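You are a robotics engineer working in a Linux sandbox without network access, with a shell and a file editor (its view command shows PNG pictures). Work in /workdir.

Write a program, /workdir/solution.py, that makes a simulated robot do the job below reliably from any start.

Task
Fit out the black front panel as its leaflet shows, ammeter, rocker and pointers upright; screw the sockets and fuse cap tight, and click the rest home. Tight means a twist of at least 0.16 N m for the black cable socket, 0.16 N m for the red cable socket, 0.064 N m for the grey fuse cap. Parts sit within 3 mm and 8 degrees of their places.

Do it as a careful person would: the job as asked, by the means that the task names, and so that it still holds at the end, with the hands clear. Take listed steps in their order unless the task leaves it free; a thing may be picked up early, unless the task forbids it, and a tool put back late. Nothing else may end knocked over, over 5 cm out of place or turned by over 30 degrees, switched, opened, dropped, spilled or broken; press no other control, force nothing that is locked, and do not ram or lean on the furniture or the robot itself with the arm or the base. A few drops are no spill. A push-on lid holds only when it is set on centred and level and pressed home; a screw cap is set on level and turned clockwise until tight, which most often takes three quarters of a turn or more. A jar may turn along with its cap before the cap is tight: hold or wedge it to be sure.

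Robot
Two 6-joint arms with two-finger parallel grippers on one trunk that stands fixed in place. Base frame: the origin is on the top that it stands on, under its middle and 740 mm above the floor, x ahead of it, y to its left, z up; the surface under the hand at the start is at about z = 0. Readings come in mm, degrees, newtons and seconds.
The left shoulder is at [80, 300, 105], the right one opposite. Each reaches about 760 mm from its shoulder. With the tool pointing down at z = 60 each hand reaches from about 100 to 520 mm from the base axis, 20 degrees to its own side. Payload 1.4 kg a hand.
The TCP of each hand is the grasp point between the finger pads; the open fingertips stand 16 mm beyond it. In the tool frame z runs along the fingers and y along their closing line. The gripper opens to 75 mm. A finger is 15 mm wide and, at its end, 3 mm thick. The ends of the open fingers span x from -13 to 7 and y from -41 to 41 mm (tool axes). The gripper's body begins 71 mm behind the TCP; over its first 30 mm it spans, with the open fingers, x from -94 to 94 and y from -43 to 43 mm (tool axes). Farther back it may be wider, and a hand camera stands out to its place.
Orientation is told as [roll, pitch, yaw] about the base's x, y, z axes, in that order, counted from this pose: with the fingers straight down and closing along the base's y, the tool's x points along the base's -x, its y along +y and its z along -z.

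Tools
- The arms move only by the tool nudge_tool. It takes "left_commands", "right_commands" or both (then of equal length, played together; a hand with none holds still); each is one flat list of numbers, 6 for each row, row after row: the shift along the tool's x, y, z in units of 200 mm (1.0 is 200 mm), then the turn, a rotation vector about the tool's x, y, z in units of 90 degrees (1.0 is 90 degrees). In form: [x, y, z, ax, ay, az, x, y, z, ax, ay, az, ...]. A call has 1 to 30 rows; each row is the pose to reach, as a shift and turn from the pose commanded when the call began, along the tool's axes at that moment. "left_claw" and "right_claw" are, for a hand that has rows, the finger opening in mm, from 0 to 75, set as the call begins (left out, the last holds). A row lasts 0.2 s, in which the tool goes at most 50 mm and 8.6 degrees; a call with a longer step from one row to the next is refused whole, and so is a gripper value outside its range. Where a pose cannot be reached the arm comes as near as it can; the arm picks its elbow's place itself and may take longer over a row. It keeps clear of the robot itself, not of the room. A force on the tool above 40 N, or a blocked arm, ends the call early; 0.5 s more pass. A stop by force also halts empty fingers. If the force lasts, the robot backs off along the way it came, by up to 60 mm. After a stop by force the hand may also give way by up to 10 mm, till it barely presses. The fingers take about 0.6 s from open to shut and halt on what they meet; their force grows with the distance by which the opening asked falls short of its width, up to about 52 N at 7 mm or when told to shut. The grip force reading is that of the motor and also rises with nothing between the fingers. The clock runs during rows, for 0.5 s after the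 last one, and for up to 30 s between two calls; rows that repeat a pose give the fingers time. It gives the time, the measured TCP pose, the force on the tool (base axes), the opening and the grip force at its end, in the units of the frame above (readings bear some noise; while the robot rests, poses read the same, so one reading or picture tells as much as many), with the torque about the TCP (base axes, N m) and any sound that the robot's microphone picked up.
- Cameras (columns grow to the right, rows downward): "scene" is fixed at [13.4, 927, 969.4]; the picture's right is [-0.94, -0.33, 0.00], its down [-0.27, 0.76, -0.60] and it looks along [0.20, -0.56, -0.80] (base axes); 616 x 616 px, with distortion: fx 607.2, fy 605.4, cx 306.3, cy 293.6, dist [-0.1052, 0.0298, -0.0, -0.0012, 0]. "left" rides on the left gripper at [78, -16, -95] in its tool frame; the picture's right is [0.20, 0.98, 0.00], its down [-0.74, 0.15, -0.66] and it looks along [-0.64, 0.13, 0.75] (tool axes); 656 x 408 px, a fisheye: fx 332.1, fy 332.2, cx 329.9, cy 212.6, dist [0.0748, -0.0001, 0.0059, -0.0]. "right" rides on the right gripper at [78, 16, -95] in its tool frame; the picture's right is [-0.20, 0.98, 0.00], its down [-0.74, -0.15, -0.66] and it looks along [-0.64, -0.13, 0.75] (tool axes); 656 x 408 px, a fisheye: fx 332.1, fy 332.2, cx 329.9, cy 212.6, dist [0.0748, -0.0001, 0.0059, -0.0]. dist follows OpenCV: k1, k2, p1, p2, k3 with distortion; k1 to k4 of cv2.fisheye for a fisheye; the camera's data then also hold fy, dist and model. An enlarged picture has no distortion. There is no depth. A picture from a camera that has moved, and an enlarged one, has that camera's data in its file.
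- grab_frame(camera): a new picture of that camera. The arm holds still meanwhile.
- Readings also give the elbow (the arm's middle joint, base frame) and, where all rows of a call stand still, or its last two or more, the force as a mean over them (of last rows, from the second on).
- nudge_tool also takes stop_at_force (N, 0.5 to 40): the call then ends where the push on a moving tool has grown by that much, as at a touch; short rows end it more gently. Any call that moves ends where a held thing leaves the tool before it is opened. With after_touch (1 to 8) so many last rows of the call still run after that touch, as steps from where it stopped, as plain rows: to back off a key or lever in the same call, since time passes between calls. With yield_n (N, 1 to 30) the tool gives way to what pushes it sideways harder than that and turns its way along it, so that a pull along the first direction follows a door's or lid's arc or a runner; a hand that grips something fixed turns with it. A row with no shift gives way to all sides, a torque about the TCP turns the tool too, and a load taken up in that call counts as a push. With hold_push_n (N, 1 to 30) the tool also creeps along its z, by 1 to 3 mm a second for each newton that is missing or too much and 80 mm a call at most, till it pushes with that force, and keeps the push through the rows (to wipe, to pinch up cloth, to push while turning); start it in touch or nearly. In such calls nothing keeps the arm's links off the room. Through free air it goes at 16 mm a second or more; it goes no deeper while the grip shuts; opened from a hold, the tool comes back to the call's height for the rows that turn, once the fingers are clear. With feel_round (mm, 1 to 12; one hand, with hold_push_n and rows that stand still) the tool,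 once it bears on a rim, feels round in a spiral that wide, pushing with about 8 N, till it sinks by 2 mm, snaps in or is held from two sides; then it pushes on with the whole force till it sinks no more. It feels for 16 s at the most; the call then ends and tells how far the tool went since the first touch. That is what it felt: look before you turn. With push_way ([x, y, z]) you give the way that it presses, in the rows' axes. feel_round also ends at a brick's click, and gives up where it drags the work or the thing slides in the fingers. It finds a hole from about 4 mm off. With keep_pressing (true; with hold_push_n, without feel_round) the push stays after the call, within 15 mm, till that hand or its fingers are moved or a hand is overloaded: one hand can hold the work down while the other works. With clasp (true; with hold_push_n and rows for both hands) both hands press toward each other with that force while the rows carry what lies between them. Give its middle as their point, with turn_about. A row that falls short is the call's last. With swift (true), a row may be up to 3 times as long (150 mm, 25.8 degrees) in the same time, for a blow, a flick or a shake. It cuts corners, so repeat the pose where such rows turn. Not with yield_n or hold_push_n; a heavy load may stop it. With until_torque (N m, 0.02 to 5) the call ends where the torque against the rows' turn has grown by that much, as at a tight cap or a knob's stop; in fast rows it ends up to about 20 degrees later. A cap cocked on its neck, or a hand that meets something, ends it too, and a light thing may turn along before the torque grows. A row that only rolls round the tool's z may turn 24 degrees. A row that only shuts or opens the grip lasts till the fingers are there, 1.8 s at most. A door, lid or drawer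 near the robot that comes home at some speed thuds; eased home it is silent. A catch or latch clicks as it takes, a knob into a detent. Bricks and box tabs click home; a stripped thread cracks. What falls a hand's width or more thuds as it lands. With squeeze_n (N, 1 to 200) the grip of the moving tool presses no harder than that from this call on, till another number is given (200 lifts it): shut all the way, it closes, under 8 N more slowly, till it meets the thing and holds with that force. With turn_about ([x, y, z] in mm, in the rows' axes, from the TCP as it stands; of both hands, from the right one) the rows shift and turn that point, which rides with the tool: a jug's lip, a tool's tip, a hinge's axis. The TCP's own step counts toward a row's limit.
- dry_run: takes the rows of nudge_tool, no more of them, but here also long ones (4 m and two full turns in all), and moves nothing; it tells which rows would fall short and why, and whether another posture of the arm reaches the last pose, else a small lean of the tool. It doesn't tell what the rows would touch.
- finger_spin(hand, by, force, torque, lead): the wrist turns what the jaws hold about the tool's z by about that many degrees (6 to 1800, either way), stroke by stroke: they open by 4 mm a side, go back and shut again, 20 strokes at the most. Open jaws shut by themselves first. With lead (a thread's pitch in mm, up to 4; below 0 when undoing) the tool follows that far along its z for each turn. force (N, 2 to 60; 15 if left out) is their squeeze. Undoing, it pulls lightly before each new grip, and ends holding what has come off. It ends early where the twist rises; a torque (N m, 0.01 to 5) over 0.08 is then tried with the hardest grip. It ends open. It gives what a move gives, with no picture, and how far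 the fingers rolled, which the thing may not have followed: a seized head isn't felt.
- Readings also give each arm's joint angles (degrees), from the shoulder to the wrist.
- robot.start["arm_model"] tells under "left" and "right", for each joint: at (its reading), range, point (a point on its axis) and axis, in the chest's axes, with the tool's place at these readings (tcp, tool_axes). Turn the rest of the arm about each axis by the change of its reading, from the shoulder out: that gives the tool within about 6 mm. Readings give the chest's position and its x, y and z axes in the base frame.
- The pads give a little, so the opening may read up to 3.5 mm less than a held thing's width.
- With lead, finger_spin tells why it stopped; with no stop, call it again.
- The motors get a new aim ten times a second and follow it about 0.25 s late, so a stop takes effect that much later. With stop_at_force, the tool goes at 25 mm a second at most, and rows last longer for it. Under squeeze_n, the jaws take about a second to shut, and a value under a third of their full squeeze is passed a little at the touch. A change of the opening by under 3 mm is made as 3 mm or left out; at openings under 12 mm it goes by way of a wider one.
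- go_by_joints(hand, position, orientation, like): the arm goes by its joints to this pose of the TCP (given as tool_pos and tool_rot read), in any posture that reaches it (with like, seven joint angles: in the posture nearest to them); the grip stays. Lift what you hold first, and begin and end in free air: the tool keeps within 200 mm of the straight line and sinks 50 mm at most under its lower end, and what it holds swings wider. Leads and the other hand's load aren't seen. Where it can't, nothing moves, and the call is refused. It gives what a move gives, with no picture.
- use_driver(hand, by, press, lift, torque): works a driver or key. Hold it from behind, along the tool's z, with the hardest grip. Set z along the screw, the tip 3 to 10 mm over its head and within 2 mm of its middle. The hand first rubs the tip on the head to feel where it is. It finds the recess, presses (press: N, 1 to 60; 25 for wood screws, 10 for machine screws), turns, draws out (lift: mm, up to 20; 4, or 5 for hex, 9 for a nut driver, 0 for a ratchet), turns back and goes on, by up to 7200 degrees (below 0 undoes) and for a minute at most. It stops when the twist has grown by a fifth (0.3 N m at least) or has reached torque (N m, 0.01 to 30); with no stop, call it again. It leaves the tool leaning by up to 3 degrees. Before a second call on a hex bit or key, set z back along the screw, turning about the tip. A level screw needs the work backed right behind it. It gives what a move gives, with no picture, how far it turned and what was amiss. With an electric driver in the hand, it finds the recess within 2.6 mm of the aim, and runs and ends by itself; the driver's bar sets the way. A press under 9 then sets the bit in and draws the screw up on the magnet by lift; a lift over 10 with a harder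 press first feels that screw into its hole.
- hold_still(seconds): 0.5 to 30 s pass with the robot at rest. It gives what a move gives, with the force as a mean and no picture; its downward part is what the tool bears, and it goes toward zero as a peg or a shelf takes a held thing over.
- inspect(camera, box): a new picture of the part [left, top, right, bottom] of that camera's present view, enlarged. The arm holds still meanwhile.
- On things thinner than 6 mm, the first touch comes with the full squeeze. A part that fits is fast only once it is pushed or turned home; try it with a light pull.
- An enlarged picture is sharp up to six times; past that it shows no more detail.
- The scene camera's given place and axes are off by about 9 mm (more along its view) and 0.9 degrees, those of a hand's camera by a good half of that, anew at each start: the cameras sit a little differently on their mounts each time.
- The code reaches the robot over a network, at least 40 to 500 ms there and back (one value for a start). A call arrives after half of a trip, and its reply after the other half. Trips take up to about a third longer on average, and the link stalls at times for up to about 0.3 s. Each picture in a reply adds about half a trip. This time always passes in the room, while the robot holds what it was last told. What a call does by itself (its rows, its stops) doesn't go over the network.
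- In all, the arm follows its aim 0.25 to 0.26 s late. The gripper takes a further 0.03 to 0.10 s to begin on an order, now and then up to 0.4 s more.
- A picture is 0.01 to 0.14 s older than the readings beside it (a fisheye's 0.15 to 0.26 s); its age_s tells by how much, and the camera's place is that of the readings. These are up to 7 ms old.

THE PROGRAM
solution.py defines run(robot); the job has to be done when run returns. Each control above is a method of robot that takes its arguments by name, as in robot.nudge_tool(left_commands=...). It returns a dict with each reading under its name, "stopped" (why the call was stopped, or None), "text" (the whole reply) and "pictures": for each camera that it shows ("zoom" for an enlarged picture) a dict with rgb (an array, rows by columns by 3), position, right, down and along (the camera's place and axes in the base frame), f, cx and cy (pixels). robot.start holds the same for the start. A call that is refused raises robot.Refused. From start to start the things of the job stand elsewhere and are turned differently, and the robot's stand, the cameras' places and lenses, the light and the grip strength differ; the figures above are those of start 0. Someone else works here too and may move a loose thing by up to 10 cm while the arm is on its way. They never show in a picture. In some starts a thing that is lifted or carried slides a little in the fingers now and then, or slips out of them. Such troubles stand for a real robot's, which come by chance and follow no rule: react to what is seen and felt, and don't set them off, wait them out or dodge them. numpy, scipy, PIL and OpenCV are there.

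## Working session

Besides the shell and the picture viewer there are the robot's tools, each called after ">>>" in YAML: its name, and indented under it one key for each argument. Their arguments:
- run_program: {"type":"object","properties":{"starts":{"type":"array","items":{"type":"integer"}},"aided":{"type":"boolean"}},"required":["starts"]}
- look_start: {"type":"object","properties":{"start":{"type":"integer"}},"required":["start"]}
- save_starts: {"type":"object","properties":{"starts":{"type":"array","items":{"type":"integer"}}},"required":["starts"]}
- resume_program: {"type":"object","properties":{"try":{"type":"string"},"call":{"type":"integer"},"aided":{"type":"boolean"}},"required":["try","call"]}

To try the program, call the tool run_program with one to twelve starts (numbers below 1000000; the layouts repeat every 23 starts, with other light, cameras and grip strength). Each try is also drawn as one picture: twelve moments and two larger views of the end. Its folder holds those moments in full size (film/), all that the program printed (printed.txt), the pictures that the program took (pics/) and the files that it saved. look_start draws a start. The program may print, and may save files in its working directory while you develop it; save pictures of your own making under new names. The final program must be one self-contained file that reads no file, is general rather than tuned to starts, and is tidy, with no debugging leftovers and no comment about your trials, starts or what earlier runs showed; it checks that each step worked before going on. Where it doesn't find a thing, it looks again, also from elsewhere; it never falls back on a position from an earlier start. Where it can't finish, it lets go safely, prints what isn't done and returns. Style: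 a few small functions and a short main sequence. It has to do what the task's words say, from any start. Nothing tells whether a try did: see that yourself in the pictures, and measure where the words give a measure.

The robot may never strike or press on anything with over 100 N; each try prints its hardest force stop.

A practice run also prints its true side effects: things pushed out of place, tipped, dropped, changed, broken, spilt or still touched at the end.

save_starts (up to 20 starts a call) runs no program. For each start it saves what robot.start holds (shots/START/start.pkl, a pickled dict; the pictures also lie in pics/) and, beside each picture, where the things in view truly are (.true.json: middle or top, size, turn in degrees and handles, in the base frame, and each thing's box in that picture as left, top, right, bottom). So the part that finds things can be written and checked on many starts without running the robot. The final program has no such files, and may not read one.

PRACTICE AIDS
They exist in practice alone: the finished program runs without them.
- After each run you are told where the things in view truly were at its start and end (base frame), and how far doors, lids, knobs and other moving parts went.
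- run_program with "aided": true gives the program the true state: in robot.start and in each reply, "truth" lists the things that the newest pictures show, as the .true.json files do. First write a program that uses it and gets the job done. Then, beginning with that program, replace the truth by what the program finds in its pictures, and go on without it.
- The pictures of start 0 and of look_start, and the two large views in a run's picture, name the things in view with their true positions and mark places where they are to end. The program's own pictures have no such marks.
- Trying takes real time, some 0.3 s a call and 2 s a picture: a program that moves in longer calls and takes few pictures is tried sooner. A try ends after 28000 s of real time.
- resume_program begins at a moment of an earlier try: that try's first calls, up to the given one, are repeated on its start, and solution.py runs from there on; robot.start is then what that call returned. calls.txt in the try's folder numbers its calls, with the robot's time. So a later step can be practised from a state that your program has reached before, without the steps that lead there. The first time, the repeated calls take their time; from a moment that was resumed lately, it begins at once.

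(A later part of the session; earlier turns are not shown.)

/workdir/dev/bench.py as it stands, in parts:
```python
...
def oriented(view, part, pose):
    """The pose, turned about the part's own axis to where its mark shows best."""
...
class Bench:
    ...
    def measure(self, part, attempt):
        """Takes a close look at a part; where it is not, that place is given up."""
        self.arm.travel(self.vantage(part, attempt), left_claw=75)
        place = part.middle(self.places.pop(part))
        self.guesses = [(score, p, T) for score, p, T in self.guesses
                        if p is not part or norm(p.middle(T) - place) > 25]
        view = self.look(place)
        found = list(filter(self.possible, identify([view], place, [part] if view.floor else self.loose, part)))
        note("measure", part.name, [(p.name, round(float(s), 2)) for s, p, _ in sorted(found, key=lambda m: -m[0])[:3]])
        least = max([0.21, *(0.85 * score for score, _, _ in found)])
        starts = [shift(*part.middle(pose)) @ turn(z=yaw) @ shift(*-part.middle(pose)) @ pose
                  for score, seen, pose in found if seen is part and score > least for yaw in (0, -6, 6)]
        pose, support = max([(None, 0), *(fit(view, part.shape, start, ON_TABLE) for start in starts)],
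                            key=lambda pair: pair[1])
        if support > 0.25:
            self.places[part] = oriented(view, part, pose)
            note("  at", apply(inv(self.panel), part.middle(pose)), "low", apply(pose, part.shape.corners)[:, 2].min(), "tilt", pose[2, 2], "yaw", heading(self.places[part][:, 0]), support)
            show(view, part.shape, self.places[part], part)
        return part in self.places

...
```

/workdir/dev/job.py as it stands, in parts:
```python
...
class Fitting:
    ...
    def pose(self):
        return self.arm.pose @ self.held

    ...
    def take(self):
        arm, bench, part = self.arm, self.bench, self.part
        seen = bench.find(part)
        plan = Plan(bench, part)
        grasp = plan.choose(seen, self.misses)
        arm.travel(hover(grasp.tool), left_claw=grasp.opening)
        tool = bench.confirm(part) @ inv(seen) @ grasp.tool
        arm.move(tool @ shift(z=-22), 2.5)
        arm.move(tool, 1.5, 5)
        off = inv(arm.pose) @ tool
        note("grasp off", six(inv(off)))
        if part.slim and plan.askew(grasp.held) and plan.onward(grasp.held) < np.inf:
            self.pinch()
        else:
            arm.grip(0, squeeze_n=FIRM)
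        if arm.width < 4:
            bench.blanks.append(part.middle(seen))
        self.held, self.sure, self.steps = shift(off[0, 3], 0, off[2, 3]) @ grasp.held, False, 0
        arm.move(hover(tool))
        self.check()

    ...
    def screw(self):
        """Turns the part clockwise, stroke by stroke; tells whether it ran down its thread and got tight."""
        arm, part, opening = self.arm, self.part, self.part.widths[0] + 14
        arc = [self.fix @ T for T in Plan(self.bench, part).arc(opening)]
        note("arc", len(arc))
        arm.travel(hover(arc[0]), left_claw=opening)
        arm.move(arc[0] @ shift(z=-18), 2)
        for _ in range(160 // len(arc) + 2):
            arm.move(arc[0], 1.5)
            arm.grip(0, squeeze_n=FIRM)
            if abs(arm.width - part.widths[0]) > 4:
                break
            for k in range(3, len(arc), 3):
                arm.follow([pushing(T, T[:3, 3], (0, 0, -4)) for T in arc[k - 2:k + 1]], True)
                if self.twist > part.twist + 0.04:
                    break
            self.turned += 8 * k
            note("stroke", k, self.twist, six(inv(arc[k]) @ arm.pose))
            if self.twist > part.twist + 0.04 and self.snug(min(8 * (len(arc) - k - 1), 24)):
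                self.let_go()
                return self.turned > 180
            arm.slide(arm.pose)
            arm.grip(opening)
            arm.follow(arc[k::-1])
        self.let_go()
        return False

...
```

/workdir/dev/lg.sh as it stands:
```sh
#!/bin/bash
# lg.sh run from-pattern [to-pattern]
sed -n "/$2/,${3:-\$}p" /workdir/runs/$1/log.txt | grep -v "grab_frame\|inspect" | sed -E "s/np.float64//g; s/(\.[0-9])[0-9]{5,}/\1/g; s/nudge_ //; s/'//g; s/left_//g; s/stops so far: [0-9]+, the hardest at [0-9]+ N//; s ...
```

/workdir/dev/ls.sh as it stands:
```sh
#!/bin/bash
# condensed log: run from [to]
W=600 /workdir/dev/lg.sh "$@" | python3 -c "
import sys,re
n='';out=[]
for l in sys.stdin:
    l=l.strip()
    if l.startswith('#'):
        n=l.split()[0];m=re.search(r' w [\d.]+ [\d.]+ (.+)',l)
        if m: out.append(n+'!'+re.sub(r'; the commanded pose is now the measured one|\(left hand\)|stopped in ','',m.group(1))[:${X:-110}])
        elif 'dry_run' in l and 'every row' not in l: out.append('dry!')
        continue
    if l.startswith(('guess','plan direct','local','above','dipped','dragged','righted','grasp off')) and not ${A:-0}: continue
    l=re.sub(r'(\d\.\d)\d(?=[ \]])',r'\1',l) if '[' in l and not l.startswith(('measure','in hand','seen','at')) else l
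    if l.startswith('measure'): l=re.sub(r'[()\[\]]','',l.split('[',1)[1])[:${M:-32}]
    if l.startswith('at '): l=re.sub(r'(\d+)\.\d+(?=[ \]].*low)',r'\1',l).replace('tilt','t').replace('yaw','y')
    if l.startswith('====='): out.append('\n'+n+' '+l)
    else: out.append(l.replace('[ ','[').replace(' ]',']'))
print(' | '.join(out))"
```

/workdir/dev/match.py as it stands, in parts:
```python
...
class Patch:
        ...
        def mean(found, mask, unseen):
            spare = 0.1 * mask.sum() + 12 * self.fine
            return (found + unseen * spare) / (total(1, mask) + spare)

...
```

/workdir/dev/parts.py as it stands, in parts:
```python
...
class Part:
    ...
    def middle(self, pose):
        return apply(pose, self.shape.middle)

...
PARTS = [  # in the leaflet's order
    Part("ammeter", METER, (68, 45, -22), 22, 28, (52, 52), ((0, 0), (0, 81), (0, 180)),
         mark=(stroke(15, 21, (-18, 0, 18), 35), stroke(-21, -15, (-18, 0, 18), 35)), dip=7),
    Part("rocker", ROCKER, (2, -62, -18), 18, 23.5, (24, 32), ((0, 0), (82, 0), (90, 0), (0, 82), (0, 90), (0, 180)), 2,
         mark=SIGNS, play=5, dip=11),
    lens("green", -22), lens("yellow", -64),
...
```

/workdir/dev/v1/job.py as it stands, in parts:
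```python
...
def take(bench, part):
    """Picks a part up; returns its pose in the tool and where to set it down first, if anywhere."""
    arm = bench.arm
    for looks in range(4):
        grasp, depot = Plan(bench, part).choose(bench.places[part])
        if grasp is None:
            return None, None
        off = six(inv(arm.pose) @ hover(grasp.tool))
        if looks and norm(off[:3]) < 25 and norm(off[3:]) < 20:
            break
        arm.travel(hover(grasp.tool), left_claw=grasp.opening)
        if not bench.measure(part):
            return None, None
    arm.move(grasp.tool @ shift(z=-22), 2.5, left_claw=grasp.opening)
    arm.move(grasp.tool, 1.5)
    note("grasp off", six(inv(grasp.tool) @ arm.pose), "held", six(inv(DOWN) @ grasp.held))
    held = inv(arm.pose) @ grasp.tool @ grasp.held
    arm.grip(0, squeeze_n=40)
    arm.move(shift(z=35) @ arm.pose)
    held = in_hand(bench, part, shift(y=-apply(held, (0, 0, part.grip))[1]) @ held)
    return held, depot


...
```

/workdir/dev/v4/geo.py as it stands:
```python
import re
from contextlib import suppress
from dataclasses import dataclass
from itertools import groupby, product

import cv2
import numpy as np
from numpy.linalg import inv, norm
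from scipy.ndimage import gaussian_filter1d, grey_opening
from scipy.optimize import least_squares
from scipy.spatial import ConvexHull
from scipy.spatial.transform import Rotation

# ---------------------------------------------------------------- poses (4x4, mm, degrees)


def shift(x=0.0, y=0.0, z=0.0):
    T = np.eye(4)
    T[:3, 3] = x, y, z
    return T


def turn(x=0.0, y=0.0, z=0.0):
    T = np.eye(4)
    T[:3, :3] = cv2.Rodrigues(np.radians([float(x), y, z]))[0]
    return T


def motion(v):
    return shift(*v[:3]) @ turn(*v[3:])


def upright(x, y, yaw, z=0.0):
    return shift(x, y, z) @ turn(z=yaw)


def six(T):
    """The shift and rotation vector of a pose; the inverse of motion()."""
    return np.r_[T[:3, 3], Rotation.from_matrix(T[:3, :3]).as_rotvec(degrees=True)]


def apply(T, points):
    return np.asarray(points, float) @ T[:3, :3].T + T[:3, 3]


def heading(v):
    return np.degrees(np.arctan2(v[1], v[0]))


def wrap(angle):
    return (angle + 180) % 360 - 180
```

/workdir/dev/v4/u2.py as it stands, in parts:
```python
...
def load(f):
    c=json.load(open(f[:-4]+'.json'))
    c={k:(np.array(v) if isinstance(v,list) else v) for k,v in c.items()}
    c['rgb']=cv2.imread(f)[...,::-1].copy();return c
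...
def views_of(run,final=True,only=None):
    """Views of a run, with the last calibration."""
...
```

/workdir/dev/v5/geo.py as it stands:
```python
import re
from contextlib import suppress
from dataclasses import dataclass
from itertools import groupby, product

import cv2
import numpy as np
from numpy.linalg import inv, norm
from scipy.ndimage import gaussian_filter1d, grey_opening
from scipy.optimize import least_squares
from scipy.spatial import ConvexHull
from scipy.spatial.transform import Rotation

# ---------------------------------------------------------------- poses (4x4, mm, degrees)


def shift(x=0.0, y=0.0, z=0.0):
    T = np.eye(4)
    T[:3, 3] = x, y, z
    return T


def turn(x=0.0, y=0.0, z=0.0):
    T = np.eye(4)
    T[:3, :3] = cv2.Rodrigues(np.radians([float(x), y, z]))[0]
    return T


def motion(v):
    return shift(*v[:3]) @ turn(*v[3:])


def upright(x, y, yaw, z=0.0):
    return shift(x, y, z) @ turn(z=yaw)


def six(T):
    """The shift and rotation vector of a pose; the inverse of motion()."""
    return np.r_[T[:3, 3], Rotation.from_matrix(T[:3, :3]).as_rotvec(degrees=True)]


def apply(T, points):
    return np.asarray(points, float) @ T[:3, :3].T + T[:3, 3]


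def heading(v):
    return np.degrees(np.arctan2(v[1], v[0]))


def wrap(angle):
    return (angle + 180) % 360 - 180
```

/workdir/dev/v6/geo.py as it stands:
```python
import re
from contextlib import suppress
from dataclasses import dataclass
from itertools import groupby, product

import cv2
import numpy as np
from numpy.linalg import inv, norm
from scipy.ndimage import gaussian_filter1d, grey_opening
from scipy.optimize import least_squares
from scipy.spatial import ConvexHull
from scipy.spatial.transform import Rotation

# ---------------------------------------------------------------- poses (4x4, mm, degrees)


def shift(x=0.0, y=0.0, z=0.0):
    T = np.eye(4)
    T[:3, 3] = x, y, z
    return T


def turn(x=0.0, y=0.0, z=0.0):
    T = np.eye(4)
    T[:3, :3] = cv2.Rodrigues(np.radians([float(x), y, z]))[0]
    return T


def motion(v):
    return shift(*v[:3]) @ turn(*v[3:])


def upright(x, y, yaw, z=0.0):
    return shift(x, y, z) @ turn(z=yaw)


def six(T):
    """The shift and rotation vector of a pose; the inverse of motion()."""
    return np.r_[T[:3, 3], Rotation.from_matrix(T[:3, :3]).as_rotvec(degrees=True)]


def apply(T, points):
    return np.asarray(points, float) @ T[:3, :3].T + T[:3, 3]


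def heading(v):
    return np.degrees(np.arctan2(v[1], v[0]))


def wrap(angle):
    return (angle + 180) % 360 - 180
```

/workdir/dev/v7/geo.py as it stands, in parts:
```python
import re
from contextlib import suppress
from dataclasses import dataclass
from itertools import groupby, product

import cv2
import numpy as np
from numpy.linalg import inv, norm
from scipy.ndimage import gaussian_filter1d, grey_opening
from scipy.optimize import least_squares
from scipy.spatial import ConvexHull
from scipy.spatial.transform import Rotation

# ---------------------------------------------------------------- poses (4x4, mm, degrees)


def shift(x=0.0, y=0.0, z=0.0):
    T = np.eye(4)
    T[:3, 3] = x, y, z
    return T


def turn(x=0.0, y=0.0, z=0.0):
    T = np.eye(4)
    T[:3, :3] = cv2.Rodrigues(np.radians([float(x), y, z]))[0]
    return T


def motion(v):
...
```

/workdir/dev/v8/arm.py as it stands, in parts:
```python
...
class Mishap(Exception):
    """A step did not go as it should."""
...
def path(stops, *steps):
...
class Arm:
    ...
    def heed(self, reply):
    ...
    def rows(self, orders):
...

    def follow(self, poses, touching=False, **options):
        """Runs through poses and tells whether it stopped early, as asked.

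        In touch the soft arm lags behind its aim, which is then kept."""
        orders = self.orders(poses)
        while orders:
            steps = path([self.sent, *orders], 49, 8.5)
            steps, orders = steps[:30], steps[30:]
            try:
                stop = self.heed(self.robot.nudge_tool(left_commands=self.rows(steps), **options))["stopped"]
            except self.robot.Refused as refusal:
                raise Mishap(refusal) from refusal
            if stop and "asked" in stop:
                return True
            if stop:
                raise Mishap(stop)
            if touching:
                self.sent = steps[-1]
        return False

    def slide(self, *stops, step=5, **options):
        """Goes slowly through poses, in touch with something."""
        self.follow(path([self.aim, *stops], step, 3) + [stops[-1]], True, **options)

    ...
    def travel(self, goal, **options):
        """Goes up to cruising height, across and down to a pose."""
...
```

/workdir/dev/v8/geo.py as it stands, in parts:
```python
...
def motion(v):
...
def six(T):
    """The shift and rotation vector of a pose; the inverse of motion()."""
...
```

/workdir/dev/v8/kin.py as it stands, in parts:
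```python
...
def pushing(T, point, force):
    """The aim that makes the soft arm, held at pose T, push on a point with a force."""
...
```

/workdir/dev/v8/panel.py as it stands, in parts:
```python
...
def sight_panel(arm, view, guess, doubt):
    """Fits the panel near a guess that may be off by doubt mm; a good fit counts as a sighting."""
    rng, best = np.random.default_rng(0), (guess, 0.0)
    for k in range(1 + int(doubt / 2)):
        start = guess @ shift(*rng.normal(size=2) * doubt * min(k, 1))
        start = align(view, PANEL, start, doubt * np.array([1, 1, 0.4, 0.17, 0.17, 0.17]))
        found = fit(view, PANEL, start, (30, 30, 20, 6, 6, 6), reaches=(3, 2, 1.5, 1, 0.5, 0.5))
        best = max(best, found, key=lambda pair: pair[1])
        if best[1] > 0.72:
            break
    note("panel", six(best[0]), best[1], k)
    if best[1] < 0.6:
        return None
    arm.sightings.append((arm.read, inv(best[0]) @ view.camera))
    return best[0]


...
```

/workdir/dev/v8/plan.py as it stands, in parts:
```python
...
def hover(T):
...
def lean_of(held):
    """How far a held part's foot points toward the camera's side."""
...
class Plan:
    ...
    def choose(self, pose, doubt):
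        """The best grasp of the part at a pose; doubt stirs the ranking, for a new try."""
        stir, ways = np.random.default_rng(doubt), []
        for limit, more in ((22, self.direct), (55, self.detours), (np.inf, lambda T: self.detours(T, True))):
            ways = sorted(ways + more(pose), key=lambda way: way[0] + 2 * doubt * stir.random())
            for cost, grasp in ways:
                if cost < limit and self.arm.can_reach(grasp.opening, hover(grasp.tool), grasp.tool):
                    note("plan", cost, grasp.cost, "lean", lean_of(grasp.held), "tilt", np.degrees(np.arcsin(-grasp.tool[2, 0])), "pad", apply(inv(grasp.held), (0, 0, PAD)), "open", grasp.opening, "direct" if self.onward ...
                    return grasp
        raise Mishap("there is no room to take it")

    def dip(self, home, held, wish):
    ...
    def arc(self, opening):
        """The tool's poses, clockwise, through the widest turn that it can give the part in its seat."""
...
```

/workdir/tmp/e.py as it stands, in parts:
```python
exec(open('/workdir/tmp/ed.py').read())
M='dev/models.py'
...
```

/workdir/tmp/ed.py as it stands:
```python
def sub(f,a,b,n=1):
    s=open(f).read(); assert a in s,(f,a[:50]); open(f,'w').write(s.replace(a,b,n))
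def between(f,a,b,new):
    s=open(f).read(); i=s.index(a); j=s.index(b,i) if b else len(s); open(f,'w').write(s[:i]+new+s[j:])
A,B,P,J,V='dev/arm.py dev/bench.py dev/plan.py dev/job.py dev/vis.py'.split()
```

```bash
cd /workdir; python3 - <<'E'
exec(open('tmp/ed.py').read())
sub(B,'least = max([0.21, *(0.85 * score for score, _, _ in found)])','best = max([0.17, *(score for score, _, _ in found)])')
sub(B,'score > least for yaw','score > 0.85 * best for yaw')
sub(B,'        if support > 0.25:\n','        if support > max(0.25, 0.075 / best):\n')
sub(P,'''        raise Mishap("there is no room to take it")
''','''        return None
''')
sub(P,'''"""The best grasp of the part at a pose; doubt''','''"""The best grasp of the part at a pose, if there is one; doubt''')
sub(J,'''        arm.travel(hover(grasp.tool), left_claw=grasp.opening)
''','''        if grasp is None:
            bench.blanks.append(part.middle(seen))
            raise Mishap("there is no room to take it")
        arm.travel(hover(grasp.tool), left_claw=grasp.opening)
''')
E
for s in 231 254; do echo "## $s"; dev/ls.sh 034_start$s "===== red socket" "/===== fuse/" | cut -c1-2600; done; echo; dev/ls.sh 034_start243 "===== green lens" "/===== black/" | cut -c1-6000
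```

```text
## 231

 ===== red socket | red socket 0.44 red socket 0.19  | at [-128 -175 -33] low -0.09 t 1.0 y 6.27 0.42 | plan 3.7 2.7 lean 0.0 tilt 0.5 pad [-0. 0. 24.] open 47.3 direct | shows 1.0 | confirm [-0.0 -0.0 -0.] [-0.1 -0.1 -0.0] 0.4 0.4 | in hand [-0.05 1.46 0.41 0.16 1.25 0.88] 0.52 lean 1.25 pad [-1.16 -1.2 22.54] | in hand [-0.24 0.03 1. 0.04 -0.94 -0.04] 0.49 lean 0.36 pad [-0.56 -1.22 21.56] | wiggled 0 [-0.9 2.1 -11.2 0.6 0.9 -0.3] | sunk 0 [0.8 1.0 -11.6 0.2 -0.2 -0.1] | eased 0 [0.7 0.9 -11.3 0.2 -0.2 -0.1] | arc 29 | #485!left hand out of reach approached as far as the arm can: row 2 (row 2: the arm would meet the robots body; sho | #486!left hand out of reach approached as far as the arm can: row 1 (row 1: the arm would meet the robots body; sho | #487!left hand out of reach approached as far as the arm can: row 1 (row 1: the arm would meet the robots body; sho | #488!left hand out of reach approached as far as the arm can: row 1 (row 1: the arm would meet the robots body; sho | stroke 27 0.0 [-0.8 -0.7 1.6 0.4 -0.2 -89.4] | #492!left hand out of reach approached as far as the arm can: row 30 (row 30: joint 6 at its end (1 is at the shoul | stroke 27 0.0 [-0.2 -0.5 0.8 0.4 -0.5 -0.8] | #517!left hand out of reach approached as far as the arm can: row 2 (row 2: the arm would meet the robots body; sho | #518!left hand out of reach approached as far as the arm can: row 1 (row 1: the arm would meet the robots body; sho | #519!left hand out of reach approached as far as the arm can: row 1 (row 1: the arm would meet the robots body; sho | #520!left hand out of reach approached as far as the arm can: row 1 (row 1: the arm would meet the robots body; sho | stroke 27 0.0 [-0.6 0.0 1.2 0.1 -0.2 -88.5] | #524!left hand out of reach approached as far as the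 arm can: row 30 (row 30: joint 6 at its end (1 is at the shoul | #533!left hand out of reach approached as far as the arm can: row 2 (row 2: the arm would meet the robots body; sho | #534!left hand out of reach approached as far as the arm can: row 1 (row 1: the arm would meet the robots body; sho | #535!left hand out of reach approached as far as the arm can: row 1 (row 1: the arm would meet the robots body; sho | #536!left hand out of reach approached as far as the arm can: row 1 (row 1: the arm would meet the robots body; sho | stroke 27 0.0 [-0.5 -0.2 1.6 0.4 0.0 -89.2] | #540!left hand out of reach approached as far as the arm can: row 30 (row 30: joint 6 at its end (1 is at the shoul | #549!left hand out of reach approached as far as the arm can: row 2 (row 2: the arm would meet the robots body; sho | 
#643 ===== fuse
## 254

 ===== red socket | red socket 0.47 red socket 0.19  | at [-128 -175 -33] low -0.01 t 1.0 y 6.45 0.45 | plan 3.9 2.8 lean 0.0 tilt 0.9 pad [-0. -0. 24.] open 47.3 direct | shows 1.0 | confirm [-0.5 0.4 -0.1] [-0.4 -0.3 -0.4] 0.4 0.42 | in hand [-0.68 -0.09 0.13 0.29 2.25 0.3] 0.52 lean 2.25 pad [-0.88 0.39 23.36] | in hand [0.19 -0.17 0.17 -0.22 -0.85 0.09] 0.44 lean 1.37 pad [-0.73 0.47 23.2] | wiggled 0 [-0.8 0.8 -11.8 0.3 1.0 -0.0] | sunk 0 [1.1 0.1 -12.5 -0.0 -0.7 0.0] | eased 0 [1.3 0.4 -12.2 -0.0 -0.6 0.1] | arc 29 | #511!left hand out of reach approached as far as the arm can: row 1 (row 1: the arm would meet the robots body; sho | #512!left hand out of reach approached as far as the arm can: row 1 (row 1: the arm would meet the robots body; sho | #513!left hand out of reach approached as far as the arm can: row 1 (row 1: the arm would meet the robots body; sho | #514!left hand out of reach approached as far as the arm can: row 1 (row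 1: the arm would meet the robots body; sho | stroke 27 0.0 [-0.1 0.1 0.6 -0.0 -0.2 -91.5] | #518!left hand out of reach approached as far as the arm can: row 29 (row 29: the arm would meet the robots body; s | #527!left hand out of reach approached as far as the arm can: row 2 (row 2: the arm would meet the robots body; sho | #528!left hand out of reach approached as far as the arm can: row 1 (row 1: the arm would meet the robots body; sho | #529!left hand out of reach approached as far as the arm can: row 1 (row 1: the arm would meet the robots body; sho | #530!left hand out of reach approached as far as the arm can: row 1 (row 1: the arm would meet the robots body; sho | stroke 27 0.0 [0.1 0.7 1.4 -0.3 -0.2 -90.7] | #534!left hand out of reach approached as far as the arm can: row 29 (row 29: joint 6 at its end (1 is at the shoul | #543!left hand out of reach approached as far as the arm can: row 1 (row 1: the arm would meet the robots body; sho | #544!left hand out of reach approached as far as the arm can: row 1 (row 1: the arm would meet the robots body; sho | #545!left hand out of reach approached as far as the arm can: row 1 (row 1: the arm would meet the robots body; sho | #546!left hand out of reach approached as far as the arm can: row 1 (row 1: the arm would meet the robots body; sho | stroke 27 0.0 [0.0 -0.2 0.9 0.0 -0.6 -91.7] | #550!left hand out of reach approached as far as the arm can: row 29 (row 29: joint 6 at its end (1 is at the shoul | #559!left hand out of reach approached as far as the arm can: row 1 (row 1: the arm would meet the robots body; sho | #560!left hand out of reach approached as fa
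#755 ===== fuse


 ===== green lens | green lens 0.44 yellow lens 0.18 | at [-170 -64 -42] low -0.73 t -0.09 y -84.61 0.61 | plan 9.3 6.9 lean 85.0 tilt -10.0 pad [0. 0. 23.5] open 29.7 direct | shows 1.0 | confirm [-1.5 0.4 -0.3] [0.8 0.3 0.0] 0.5 0.68 | in hand [0.71 1.12 -0.87 -0.82 -1.64 0.03] 0.82 lean 83.36 pad [0.38 -1.48 24.94] | half [15.4 -1.1 40.3] -0.6 9.3 | folded [4.0 -0.5 48.5] 4.59 | in hand [-0.54 0.45 0.85 0.89 0.54 0.08] 0.75 lean 0.54 pad [0.7 -1.56 24.13] | in hand [-0.07 0.02 0.15 0.02 -0.28 -0.04] 0.69 lean 0.26 pad [0.88 -1.57 23.98] | wiggled 0 [-0.1 -0.0 -3.3 -0.1 0.6 -0.3] | sunk 0 [0.9 -0.1 -3.9 -0.1 -0.0 0.0] | eased 0 [0.6 -0.0 -3.1 -0.1 0.1 0.3] | MISHAP it did not go in | in hand [-0.09 0.01 0.11 0.04 0.02 0.04] 0.67 lean 0.28 pad [0.96 -1.56 23.87] | wiggled 150 [0.9 -0.3 -3.1 -0.2 -0.1 -0.2] | sunk 0 [0.1 0.0 -3.3 0.0 0.2 -0.5] | eased 0 [-0.7 0.1 -2.4 0.0 0.4 -0.2] | stirred 0 [0.5 -0.8 -2.4 2.5 3.7 -0.0] | stirred 6 [-0.5 0.3 -2.6 -1.8 -2.5 2.7] | stirred 12 [1.1 -1.5 -2.1 2.0 3.8 2.4] | stirred 18 [-0.0 -0.5 -2.8 -2.1 -2.6 -1.3] | stirred 24 [1.7 -1.9 -2.1 2.4 3.8 -4.1] | stirred 30 [-0.1 -0.8 -2.8 -2.3 -2.7 -1.7] | stirred 36 [1.8 -2.6 -2.1 2.1 3.9 2.4] | stirred 42 [-0.3 -0.0 -2.6 -2.1 -3.2 5.] | stirred 48 [1.1 -2.1 -2.3 2.1 4.1 0.2] | stirred 54 [-0.0 -0.9 -2.6 -2.6 -3.2 -4.1] | sunk 0 [1.3 -1.5 -3.0 -0.3 0.1 -0.3] | eased 0 [0.7 -0.5 -2.3 0.1 0.2 -0.2] | MISHAP it did not go in | in hand [-0.15 -0.06 0.2 -0.12 0.13 0.08] 0.65 lean 0.42 pad [1.05 -1.55 23.67] | wiggled 270 [2.8 3.7 -12.2 2.0 -1.3 -0.3] | sunk 0 [2.4 1.9 -13.6 0.3 -0.7 -0.2] | eased 0 [0.8 1.8 -13.1 0.2 -0.6 -0.0] | touch [-0.0 -0.8 -0.7 0.5 0.2 0.1] | #214!heard: snap | pressed 20 [-2.3 0.5 4.1 -0.3 -0.3 0.1] | DONE green lens 2 | 
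#216 ===== yellow lens | yellow lens 0.42 fuse cap 0.2 fu | at [-156 69 -42] low -0.53 t -0.1 y -123.62 0.74 | plan 24.9 10.1 lean 110.0 tilt 14.5 pad [0. -0. 23.5] open 23.7 detour | shows 1.0 | confirm [-0.2 -0.3 0.0] [0.0 -0.1 -0.0] 0.3 0.74 | in hand [0.08 -0.31 -4.08 -4.01 0.19 -0.14] 0.71 lean 110.19 pad [0.38 -1.55 26.54] | down off [0.0 0.4 -0.9 0.0 0.2 0.0] at [168.9 100.6 7.8] -0.09 | yellow lens 0.48 yellow lens 0.1 | at [-190 -295 -42] low -0.21 t -0.1 y 178.4 0.77 | plan 8.7 6.3 lean 85.0 tilt -10.4 pad [0. 0. 23.5] open 29.7 direct | shows 1.0 | confirm [-1. 2.9 0.0] [-0.3 0.2 -0.0] 0.5 0.8 | in hand [-0.31 3.24 -1.55 4.26 -0.22 -0.1] 0.78 lean 84.78 pad [0.06 -1.32 25.95] | MISHAP the hand is held up | half [15.2 0.6 42.1] -0.9 10.4 | folded [3.4 0.2 49.5] 4.59 | in hand [-0.41 -1.39 1.05 -3.66 0.06 0.08] 0.74 lean 0.06 pad [0.44 -1.52 24.85] | in hand [-0.4 -0.09 0.77 -0.1 -0.38 -0.05] 0.68 lean -0.32 pad [1.01 -1.47 24.07] | wiggled 150 [1.0 -0.2 -3.3 -0.3 -0.2 -0.1] | sunk 0 [-0.1 0.3 -3.3 -0.0 0.3 -0.4] | eased 0 [-0.0 1.2 -2.3 0.2 0.4 -0.2] | stirred 0 [0.2 0.4 -2.6 2.3 3.8 -0.5] | stirred 6 [-0.8 1.5 -3.0 -1.8 -2.9 2.8] | sunk 0 [0.7 0.6 -3.3 0.0 0.3 -0.3] | eased 0 [-0.6 0.8 -2.7 0.2 0.5 -0.1] | MISHAP it did not go in | in hand [-0.27 -0.01 0.17 -0.08 0.46 0.02] 0.71 lean 0.15 pad [1.08 -1.49 23.91] | wiggled 270 [2.2 3.8 -10.7 2.1 -0.8 -0.3] | sunk 0 [2.0 1.7 -13.3 0.3 -0.5 -0.3] | eased 0 [0.7 1.6 -12.8 0.3 -0.4 0.0] | touch [0.1 -0.1 -0.4 -0.6 0.0 0.0] | #296!heard: snap | pressed 20 [-0.8 -1.8 4.7 0.2 -0.6 -0.0] | DONE yellow lens 2 | 
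#298 ===== black socket
```

```bash
cd /workdir; grep PANEL runs/034_start231/log.txt | cut -c1-80; grep -E "#(4[4-9][0-9]|50[0-9]) |stroke|arc " runs/034_start231/log.txt | awk '/arc /{c++} c==2 || /#4[4-7][0-9] dry/' | cut -c9-330 | sed 's/nudge_ //; s/left hand out of reach approached as far as the arm can//' | awk 'NR<3 || !/dry_run/' | head -36; grep -E "stroke|MISHAP|snug|DONE" runs/034_start231/log.txt | awk '/DONE black/{c=1} c' | head -30 | cut -c9-70
```

```text
[   81] PANEL [260.47 406.58  50.     0.     0.     0.02] [ 0.    0.17  0.2   2.
#445 dry_run every row is in reach
#446 dry_run every row is in reach
arc 29
#474 28 {'left_claw': 47.4} t 766.2 [204.7, 357.6, 127.3] F [1.5, 0.0, 1.3] Tz 0.02 w 47.4 0.1 
#475 4  t 767.7 [201.7, 354.7, 96.9] F [0.1, 1.5, 1.1] Tz -0.06 w 47.4 0.0 
#476 2  t 768.8 [201.6, 355.5, 96.7] F [-0.7, -0.7, 0.2] Tz -0.03 w 47.4 0.2 
#477 3  t 770.1 [203.4, 357.0, 80.7] F [0.3, 0.2, 1.1] Tz -0.05 w 47.4 0.0 
#478 2  t 771.2 [202.5, 356.2, 78.0] F [0.0, 0.2, 0.9] Tz 0.01 w 47.4 0.1 
#479 3 {'left_claw': 0.0, 'squeeze_n': 40} t 772.5 [203.5, 356.1, 78.3] F [-2.2, -1.6, 0.9] Tz 0.07 w 32.9 35.0 
#480 3  t 773.8 [204.2, 354.5, 76.9] F [0.9, -1.2, 2.2] Tz 0.04 w 32.9 34.9 
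#481 3  t 775.0 [204.8, 351.8, 75.6] F [0.3, -0.4, 4.2] Tz 0.06 w 32.9 35.0 
#482 3  t 776.3 [204.8, 348.4, 74.9] F [-1.8, 0.0, 2.9] Tz 0.03 w 32.9 34.8 
#483 3  t 777.6 [203.9, 345.5, 74.1] F [-1.7, 0.5, 3.6] Tz 0.07 w 32.9 35.1 
#484 3  t 778.9 [202.2, 343.1, 73.8] F [-1.2, 0.1, 2.9] Tz 0.07 w 32.9 35.9 
#485 3  t 780.0 [201.8, 342.4, 73.8] F [0.0, -1.2, 2.6] Tz 0.01 w 32.9 35.3 left hand out of reach, approached as far as the arm can: row 2 (row 2: the arm would meet the robot's body; short by 1.0 mm and 8.0 degrees)
#486 3  t 780.9 [201.8, 342.4, 73.8] F [0.7, 0.6, 2.1] Tz 0.03 w 32.9 35.0 left hand out of reach, approached as far as the arm can: row 1 (row 1: the arm would meet the robot's body; short by 1.0 mm and 8.0 degrees)
#487 3  t 781.8 [201.8, 342.4, 73.8] F [0.6, 0.0, 2.4] Tz 0.02 w 32.9 35.4 left hand out of reach, approached as far as the arm can: row 1 (row 1: the arm would meet the robot's body; short by 1.0 mm and 8.0 degrees)
#488 3  t 782.7 [201.8, 342.4, 73.8] F [0.4, 0.3, 2.8] Tz 0.08 w 32.9 35.3 left hand out of reach, approached as far as the arm can: row 1 (row 1: the arm would meet the robot's body; short by 1.0 mm and 8.0 degrees)
stroke 27 0.08 [ -0.84  -0.76   1.67   0.48  -0.22 -89.48]
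#489 30  t 789.5 [204.5, 352.4, 76.1] F [0.9, 1.9, 4.9] Tz -0.1 w 32.9 35.1 
#490 1  t 790.3 [204.5, 352.4, 76.1] F [1.3, 0.2, 4.5] Tz -0.06 w 32.9 35.8 
#491 3 {'left_claw': 47.4} t 791.6 [199.6, 350.9, 76.4] F [0.6, 0.4, 3.3] Tz -0.07 w 46.9 0.0 
#492 30  t 798.3 [196.3, 355.1, 75.1] F [0.5, 1.2, 0.7] Tz -0.02 w 46.9 0.0 left hand out of reach, approached as far as the arm can: row 30 (row 30: joint 6 at its end (1 is at the shoulder); short by 1.0 mm and 9.0 degrees)
#493 16  t 802.3 [202.7, 355.6, 78.8] F [0.5, -0.4, -1.4] Tz -0.07 w 46.9 0.0 
#494 2  t 803.4 [201.9, 355.0, 78.9] F [-0.7, 0.0, -0.3] Tz -0.04 w 46.9 0.1 
#495 2  t 804.5 [201.5, 355.4, 77.7] F [0.4, -1.4, -0.9] Tz 0.04 w 46.9 0.1 
#496 2  t 805.6 [203.0, 356.2, 78.8] F [0.0, 2.6, 0.3] Tz -0.03 w 46.9 0.0 
#497 3 {'left_claw': 0.0, 'squeeze_n': 40} t 806.9 [203.1, 356.4, 79.5] F [1.1, 0.9, -1.3] Tz 0.04 w 32.4 35.4 
#498 3  t 808.2 [203.9, 355.1, 78.2] F [-0.6, -2.3, 2.1] Tz 0.09 w 32.4 35.2 
#499 3  t 809.5 [204.8, 352.4, 77.0] F [-1.6, -2.1, -0.2] Tz 0.05 w 32.4 35.2 
#500 3  t 810.8 [205.0, 348.8, 76.0] F [0.1, 1.3, 4.8] Tz 0.09 w 32.4 35.0 
#501 3  t 812.2 [204.0, 345.9, 75.6] F [-4.0, 1.8, -0.5] Tz 0.06 w 32.4 34.9 
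#502 3  t 813.5 [202.8, 343.4, 75.0] F [-1.6, -0.8, 1.0] Tz 0.08 w 32.4 35.5 
#503 3  t 814.8 [200.8, 341.7, 74.9] F [-2.1, 3.0, 1.6] Tz 0.03 w 32.4 35.4 
#504 3  t 816.1 [199.1, 340.9, 74.9] F [0.4, -0.3, 1.8] Tz 0.08 w 32.4 34.2 
#505 3  t 817.4 [197.4, 341.4, 75.3] F [3.0, -0.5, 1.7] Tz 0.11 w 32.4 35.0 
DONE black socket 0
stroke 27 0.08 [ -0.84  -0.76   1.67   0.48  -0.22 -89.48]
stroke 27 0.05 [-0.25 -0.51  0.84  0.4  -0.58 -0.86]
stroke 27 0.06 [ -0.63   0.01   1.29   0.19  -0.21 -88.59]
stroke 27 0.08 [ -0.55  -0.21   1.62   0.42   0.02 -89.28]
stroke 27 0.04 [ -0.6   -0.34   1.51  -0.03  -0.14 -90.49]
stroke 27 0.06 [ -0.67   0.14   1.18   0.09  -0.09 -89.39]
stroke 27 0.1 [-0.95 -1.16  1.94  0.79 -0.48 -1.24]
MISHAP it is not fast
stroke 9 0.31 [ 0.44 -0.03  0.63  0.05 -0.22 -2.35]
snug 0.0 0.33
snug 1.5 0.32
snug 3.0 0.32
snug 4.5 0.31
snug 6.0 0.31
snug 7.5 0.35
snug 9.0 0.44
DONE red socket 1
DONE fuse 0
stroke 27 0.03 [-0.86 -0.8   1.35  0.19 -0.41 -1.05]
stroke 27 0.08 [-0.23 -1.41  1.79  0.79 -0.51 -0.64]
stroke 15 0.29 [ 0.13 -0.37  1.53  0.27 -0.13 -2.3 ]
DONE fuse cap 0
DONE red knob 0
MISHAP it is not where it was
DONE blue knob 1
```

```bash
cd /workdir; cat dev/kin.py; for f in runs/03[124]_start*/log.txt; do echo -n "$(echo $f | cut -d/ -f2):$(grep -c 'out of reach approached' $f) "; done
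```

```text
# ---------------------------------------------------------------- the left arm's kinematics

FOOT = np.array([60.0, 300.0, 105.0])
# Each joint: its offset from the joint before, its axis, its reading in the straight posture.
JOINTS = [(FOOT, (0, 0, -1), 0), ((20, 0, 0), (0, 1, 0), 0), ((0, 0, 264), (0, 1, 0), 90),
          ((245, 0, 60), (0, 1, 0), 0), ((74, 0, 0), (0, 0, 1), 90), ((0, 0, 0), (-1, 0, 0), 0)]
LOWEST, HIGHEST = np.array([-148, -88, 16, -88, 2, -118]), np.array([173, 118, 175, 88, 178, 118])
STIFFNESS = np.array([80, 80, 80, 10, 10, 10])  # N m per radian
TOOL = shift(166.3, 0, -44) @ turn(y=90)
DOWN = turn(y=180)


def links(q):
    frames, T = [], np.eye(4)
    for (offset, axis, straight), angle in zip(JOINTS, q):
        T = T @ shift(*offset) @ turn(*np.multiply(axis, angle - straight))
        frames.append(T)
    return frames


def tool_at(q):
    return links(q)[-1] @ TOOL


def joints_for(T):
    """The joint angles for a tool pose (elbow up); the arm stretches toward one that is out of reach."""
    wrist = (T @ inv(TOOL))[:3, 3] - FOOT
    swing = heading(wrist)
    wrist, z = apply(turn(z=-swing), [wrist, T[:3, 2]])
    pitch = np.radians(90 + wrap(heading((z[0], -z[2])) - 90))
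    out, up = wrist[0] - 20 - 74 * np.cos(pitch), wrist[2] + 74 * np.sin(pitch)
    span = np.hypot(out, up)
    cosine = (span ** 2 + 264 ** 2 - 245 ** 2 - 60 ** 2) / (2 * span * 264)
    lean = np.arctan2(out, up) - np.arccos(np.clip(cosine, -1, 1))
    fore = np.arctan2(264 * np.cos(lean) - up, out - 264 * np.sin(lean)) + np.arctan2(60, 245)
    q = np.r_[-swing, np.degrees([lean, fore - lean + np.pi / 2, pitch - fore, np.arccos(-z[1])]), 0]
    q[5] = -heading((inv(tool_at(q)) @ T)[:3, 0])
    return q


def slack_of(q):
    """Degrees to the nearest joint limit."""
    return np.minimum(q - LOWEST, HIGHEST - q).min()


def own_room(q, opening):
    """Roughly by how many mm the hand keeps the distance that the robot demands from its upper arm and foot."""
    frames, half = links(q), opening / 2 + 5
    *hand, tip = apply(frames[5] @ TOOL,
                       [(79, -20, -120), (-7, half, -52), (-7, -half, -52), (-36, 0, -73), (-18, 0, -5)])
    hand = apply(inv(frames[1]), hand)
    hand[:, 2] -= np.clip(hand[:, 2], 0, 264)
    tip -= FOOT[0], np.clip(tip[1], FOOT[1] - 70, FOOT[1] + 70), 0
    return min(*norm(hand, axis=1) - (62, 70, 70, 91), norm(tip) - 72)


def loads(q):
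    """The torque of gravity on each joint, in N m."""
    frames = links(q)
    masses = [(mass, apply(T, centre)) for T, mass, centre in zip(
        frames, (0, 1.3, 0.9, 0.46, 0.35, 0.55),
        ((0, 0, 0), (0, 0, 132), (122, 0, 54), (55, 0, 54), (35, 0, 0), (75, 0, 0)))]
    torques = []
    for k, (T, (_, axis, _)) in enumerate(zip(frames, JOINTS)):
        lever = sum(mass * (centre - T[:3, 3]) for mass, centre in masses[k:])
        axis = T[:3, :3] @ axis
        torques.append(0.00981 * (axis[1] * lever[0] - axis[0] * lever[1]))
    return np.array(torques)


def pushing(T, point, force):
    """The aim that makes the soft arm, held at pose T, push on a point with a force."""
    q = joints_for(T)
    torques = [frame[:3, :3] @ axis @ np.cross(point - frame[:3, 3], force) / 1000
               for frame, (_, axis, _) in zip(links(q), JOINTS)]
    return tool_at(q + np.degrees(torques / STIFFNESS))


def downward(position, yaw, tilt=0.0):
    """A tool pose with the fingers down; tilt leans them away from the camera's side."""
    return shift(*position) @ turn(z=yaw) @ turn(y=-tilt) @ DOWN


def read_tool(reply):
    T = shift(*reply["left_tool_pos"])
    T[:3, :3] = Rotation.from_euler("xyz", reply["left_tool_rot"], degrees=True).as_matrix()
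    return T @ DOWN


def read_camera(picture):
    T = shift(*picture["position"])
    axes = np.array([picture["right"], picture["down"], picture["along"]], float).T
    T[:3, :3] = Rotation.from_matrix(axes).as_matrix()
    return T


031_start231:0 031_start235:0 031_start240:0 031_start241:0 031_start242:0 031_start243:0 031_start244:0 031_start245:0 031_start246:0 031_start247:0 031_start249:0 031_start250:0 032_start13:0 032_start15:0 032_start16:0 032_start235:0 032_start240:0 032_start245:0 032_start246:0 032_start6:0 034_start231:0 034_start240:0 034_start243:0 034_start245:0 034_start251:0 034_start252:0 034_start253:0 034_start254:0 034_start255:0 034_start256:0 034_start257:0 034_start259:0 
```

```bash
cd /workdir; grep -n "stop_at_force\|if arm.follow\|if self.follow\|asked" dev/{arm,panel,bench,plan,job,main}.py; python3 - <<'E'
exec(open('tmp/ed.py').read())
between(A,'    def follow(','    def slide(','''    def follow(self, poses, touching=False, **options):
        """Runs through poses and tells whether all were in reach.

        In touch the soft arm lags behind its aim, which is then kept."""
        orders, reached = self.orders(poses), True
        while orders:
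            steps = path([self.sent, *orders], 49, 8.5)
            steps, orders = steps[:30], steps[30:]
            try:
                reply = self.heed(self.robot.nudge_tool(left_commands=self.rows(steps), **options))
            except self.robot.Refused as refusal:
                raise Mishap(refusal) from refusal
            if reply["stopped"]:
                raise Mishap(reply["stopped"])
            if "out of reach" in reply["text"]:
                reached = False
            elif touching:
                self.sent = steps[-1]
        return reached

''')
sub(J,'''        for _ in range(160 // len(arc) + 2):
''','''        limit = self.turned + 1400
        while self.turned < limit:
''')
sub(J,'''                arm.follow([pushing(T, T[:3, 3], (0, 0, -4)) for T in arc[k - 2:k + 1]], True)
                if self.twist > part.twist + 0.04:
''','''                reached = arm.follow([pushing(T, T[:3, 3], (0, 0, -4)) for T in arc[k - 2:k + 1]], True)
                if not reached or self.twist > part.twist + 0.04:
''')
sub(J,'arm.follow(arc[k::-1])','arm.follow(arc[k - 3::-1])')
E
for s in 243 240 255 259; do echo "## $s"; grep -B4 -A1 "held up" runs/034_start$s/log.txt | cut -c9-190 | sed 's/nudge_ //'; done; python3 - <<'E'
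import pickle,glob,collections,re
C=collections.Counter()
for f in glob.glob('/workdir/runs/03[124]_start*/calls.pkl'):
    for n,name,k,r in pickle.load(open(f,'rb')):
        if name=='nudge_tool' and ('reach' in r['text'] or r['stopped']): C[(f.split('/')[3],bool(r['stopped']),re.sub(r'[\d.]+','N',[l for l in r['text'].split('\n') if 'reach' in l or 'stop' in l][0])[:120])]+=1
for k,v in sorted(C.items()): print(v,*k)
E
```

```text
dev/arm.py:119:        """Runs through poses and tells whether it stopped early, as asked.
dev/arm.py:130:            if stop and "asked" in stop:
dev/bench.py:58:        busy.append(np.ma.masked_where(~seen, view.sample(u, odd)))
dev/job.py:247:        """Turns on in small steps with the hardest grip, till the twist is clear of the asked one and of friction."""
## 243
#253 27  t 521.5 [430.0, 544.1, 50.1] F [1.4, 1.2, 0.5] Tz 0.02 w 13.0 10.6 
#254 3  t 522.8 [428.9, 541.3, 34.3] F [1.5, 1.7, 1.4] Tz 0.0 w 13.0 10.7 
#255 2  t 523.9 [428.8, 542.3, 34.8] F [-1.3, 0.0, -0.7] Tz -0.03 w 13.0 11.1 
#256 2  t 525.0 [432.0, 546.3, 41.8] F [-1.9, -1.8, -1.1] Tz -0.04 w 13.0 10.2 
MISHAP the hand is held up
#257 4  t 526.5 [431.1, 544.1, 64.9] F [-1.1, 0.0, -0.4] Tz 0.0 w 13.0 11.0 
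## 240
#186 2  t 403.1 [370.6, 171.7, 40.2] F [1.0, -1.0, 0.8] Tz -0.02 w 20.1 0.0 
#187 6  t 404.9 [374.0, 171.3, 29.1] F [-5.7, 2.3, 5.3] Tz 0.03 w 20.1 0.1 
#188 4  t 406.3 [374.1, 170.6, 28.4] F [-7.1, 2.9, 14.7] Tz 0.1 w 19.7 0.0 
#189 3  t 407.5 [374.3, 170.8, 27.9] F [-9.2, 2.8, 18.8] Tz 0.05 w 19.7 0.0 
MISHAP the hand is held up
#190 4  t 408.9 [373.0, 173.4, 46.5] F [0.0, -0.6, -0.9] Tz 0.0 w 20.1 0.1 
## 255
#206 3  t 522.6 [574.8, 174.9, 45.7] F [-9.3, 2.4, -3.6] Tz -0.03 w 29.4 0.0 
#207 2  t 524.0 [565.8, 176.9, 35.9] F [-10.0, 2.2, -3.7] Tz 0.04 w 29.4 0.1 
#208 2  t 525.3 [562.2, 177.5, 42.4] F [1.1, -0.6, -2.0] Tz -0.04 w 29.4 0.0 
#209 6  t 527.4 [536.9, 180.1, 21.6] F [3.1, 0.1, 0.3] Tz -0.01 w 29.6 0.4 
MISHAP the hand is held up
#210 4  t 528.5 [539.7, 179.0, 31.2] F [-7.9, 1.2, -2.7] Tz 0.01 w 29.4 0.0 left hand out of reach, approached as far as the arm can: row 1 (row 1: joint 4 at its end (1 is at
## 259
#146 grab_frame
local [-0.2  -1.02  0.02] [-0.28 -0.31 -0.12] 0.82
#147 8  t 336.4 [439.4, 365.4, 88.4] F [2.5, 1.3, 0.6] Tz -0.02 w 12.5 31.2 
#148 4  t 338.0 [436.2, 364.6, 91.1] F [-1.9, -0.2, -1.1] Tz 0.01 w 12.5 32.3 
MISHAP the hand is held up
#149 8  t 340.3 [412.8, 353.6, 106.3] F [-1.3, 0.6, -0.9] Tz 0.03 w 12.5 32.0 

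#510 inspect
shows 1.0
confirm [ 5.51 11.33  0.59] [-1.03  0.42 -2.24] 0.55 0.27
#511 6  t 1031.1 [430.1, 671.0, 36.7] F [-2.1, -2.6, -0.9] Tz 0.06 w 44.9 0.0 
MISHAP the hand is held up
#512 4  t 1032.6 [407.2, 650.4, 32.7] F [4.0, 4.0, 1.1] Tz 0.0 w 44.9 0.0 
3 031_start231 False left hand out of reach, approached as far as the arm can: row N (row N: joint N at its end (N is at the shoulder); short
15 031_start231 False left hand out of reach, approached as far as the arm can: row N (row N: the arm would meet the robot's body; short by N 
1 031_start231 True stopped in row N (left hand): the held thing left the tool; the commanded pose is now the measured one
2 031_start243 True stopped in row N (left hand): the held thing left the tool; the commanded pose is now the measured one
5 034_start231 False left hand out of reach, approached as far as the arm can: row N (row N: joint N at its end (N is at the shoulder); short
20 034_start231 False left hand out of reach, approached as far as the arm can: row N (row N: the arm would meet the robot's body; short by N 
8 034_start254 False left hand out of reach, approached as far as the arm can: row N (row N: joint N at its end (N is at the shoulder); short
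44 034_start254 False left hand out of reach, approached as far as the arm can: row N (row N: the arm would meet the robot's body; short by N 
2 034_start255 False left hand out of reach, approached as far as the arm can: row N (row N: joint N at its end (N is at the shoulder); short
```

```bash
cd /workdir; cat > tmp/q30.py <<'E'
import sys; A=sys.argv[1:]; sys.argv=['x']
exec(open('/workdir/dev/u2.py').read())
import os
rng=np.random.default_rng(0);D={}
for d in sorted(glob.glob('runs/034_start*')+glob.glob('runs/032_start*')):
    run=d.split('/')[1];recs=pickle.load(open(d+'/recs.pkl','rb'))
    rs={r['n']:r for r in recs if r.get('part') in('ammeter','red knob','blue knob') and 'held' in r}
    for v in views_of(run,final=False,only=list(rs)):
        r=rs[v.n];T=v.pose@r['held'];part=[p for p in PARTS if p.name==r['part']][0]
        if abs(lean_of(r['held']))<25:
            for play in (0,1,2):
              part.play=play
              for sd in (0,.5,1,2):
                for k in range(1 if sd==0 else 2):
                    U=oriented(v,part,T@motion(np.r_[rng.normal(size=3)*sd,0,0,0]))
                    D.setdefault((part.name,play,sd),[]).append(abs(six(inv(T)@U)[5]))
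for k,v in sorted(D.items()): print(k,len(v),np.percentile(v,[50,90,100]).round(1),round(np.mean(np.array(v)>6),2))
E
time python3 tmp/q30.py
```

```text
('ammeter', 0, 0) 27 [0. 0. 0.] 0.0
('ammeter', 0, 0.5) 54 [0. 0. 0.] 0.0
('ammeter', 0, 1) 54 [0. 0. 0.] 0.0
('ammeter', 0, 2) 54 [0. 0. 0.] 0.0
('ammeter', 1, 0) 27 [0. 0. 0.] 0.0
('ammeter', 1, 0.5) 54 [0. 0. 0.] 0.0
('ammeter', 1, 1) 54 [0. 0. 0.] 0.0
('ammeter', 1, 2) 54 [  0.   0. 180.] 0.02
('ammeter', 2, 0) 27 [0. 0. 0.] 0.0
('ammeter', 2, 0.5) 54 [0. 0. 0.] 0.0
('ammeter', 2, 1) 54 [0. 0. 0.] 0.0
('ammeter', 2, 2) 54 [0. 0. 0.] 0.0
('blue knob', 0, 0) 115 [0.  0.1 0.2] 0.0
('blue knob', 0, 0.5) 230 [ 0.2  1.  11.1] 0.01
('blue knob', 0, 1) 230 [ 0.6 11.9 42. ] 0.24
('blue knob', 0, 2) 230 [  9.9  48.5 151. ] 0.58
('blue knob', 1, 0) 115 [0.1 0.4 3. ] 0.0
('blue knob', 1, 0.5) 230 [ 0.1  0.7 19.8] 0.01
('blue knob', 1, 1) 230 [ 0.3  7.4 32. ] 0.13
('blue knob', 1, 2) 230 [  2.4  34.1 138. ] 0.44
('blue knob', 2, 0) 115 [ 0.1  1.  11. ] 0.01
('blue knob', 2, 0.5) 230 [ 0.2  1.  11. ] 0.02
('blue knob', 2, 1) 230 [ 0.4  6.9 28. ] 0.11
('blue knob', 2, 2) 230 [  2.3  23.9 176.6] 0.37
('red knob', 0, 0) 115 [0.  0.1 0.4] 0.0
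('red knob', 0, 0.5) 230 [0.1 1.7 9.2] 0.01
('red knob', 0, 1) 230 [ 0.3  7.1 26.4] 0.13
('red knob', 0, 2) 230 [  4.   19.1 148. ] 0.4
('red knob', 1, 0) 115 [0.  0.2 5.2] 0.0
('red knob', 1, 0.5) 230 [ 0.1  1.3 10.4] 0.02
('red knob', 1, 1) 230 [ 0.2  4.4 39. ] 0.05
('red knob', 1, 2) 230 [  3.   19.3 149.1] 0.35
('red knob', 2, 0) 115 [0.  1.6 5.4] 0.0
('red knob', 2, 0.5) 230 [0.2 2.7 9.2] 0.02
('red knob', 2, 1) 230 [ 0.5  6.4 14.5] 0.11
('red knob', 2, 2) 230 [  2.1  17.1 118.8] 0.32
real	4m6.529s
user	4m5.735s
sys	0m0.240s
```

```bash
cd /workdir; python3 - <<'E'
import pickle,glob,numpy as np
exec(open('/workdir/dev/geo.py').read())
np.set_printoptions(precision=1,suppress=True)
D={}
for f in sorted(glob.glob('/workdir/runs/0[23]*_start*/recs.pkl')):
    if int(f.split('/')[3][:3]) not in (26,27,29,31,32,34): continue
    last=-99
    for r in pickle.load(open(f,'rb')):
        if 'held' in r and r['part'] in ('red knob','blue knob','ammeter','rocker'):
            d=six(inv(r['prior'])@r['held'])
            if abs(r['prior'][2,2])>.9:
                k='second' if r['n']-last<=5 else 'first'
                D.setdefault((r['part'],k),[]).append(abs(d[5]))
                if abs(d[5])>4 and k=='second': print(f.split('/')[3],r['n'],r['part'],d)
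            last=r['n']
for k,v in sorted(D.items()): print(k,len(v),np.percentile(v,[50,90,97,100]))
E
```

```text
027_start7 544 red knob [ 0.2  0.1 -0.2  0.  -0.3 -4.5]
032_start15 49 red knob [-0.  -0.6 -0.2 -1.5  0.2  9.3]
034_start231 858 blue knob [  2.   -3.   -0.3 -12.8  -6.9   8.8]
034_start253 79 rocker [   0.3   -0.5   -1.5    0.6    3.7 -179.6]
034_start254 133 rocker [   1.2    6.6   -3.7    3.2   20.7 -177.7]
('ammeter', 'first') 60 [0.2 0.4 0.5 0.7]
('ammeter', 'second') 48 [0.1 0.2 0.4 0.6]
('blue knob', 'first') 148 [0.3 1.  1.6 2.5]
('blue knob', 'second') 57 [0.4 1.  1.6 8.8]
('red knob', 'first') 153 [ 0.2  1.4  2.6 10.9]
('red knob', 'second') 53 [0.2 1.3 4.  9.3]
('rocker', 'first') 49 [  0.4   0.8 100.5 179.2]
('rocker', 'second') 44 [  0.2   0.6 126.4 179.6]
```

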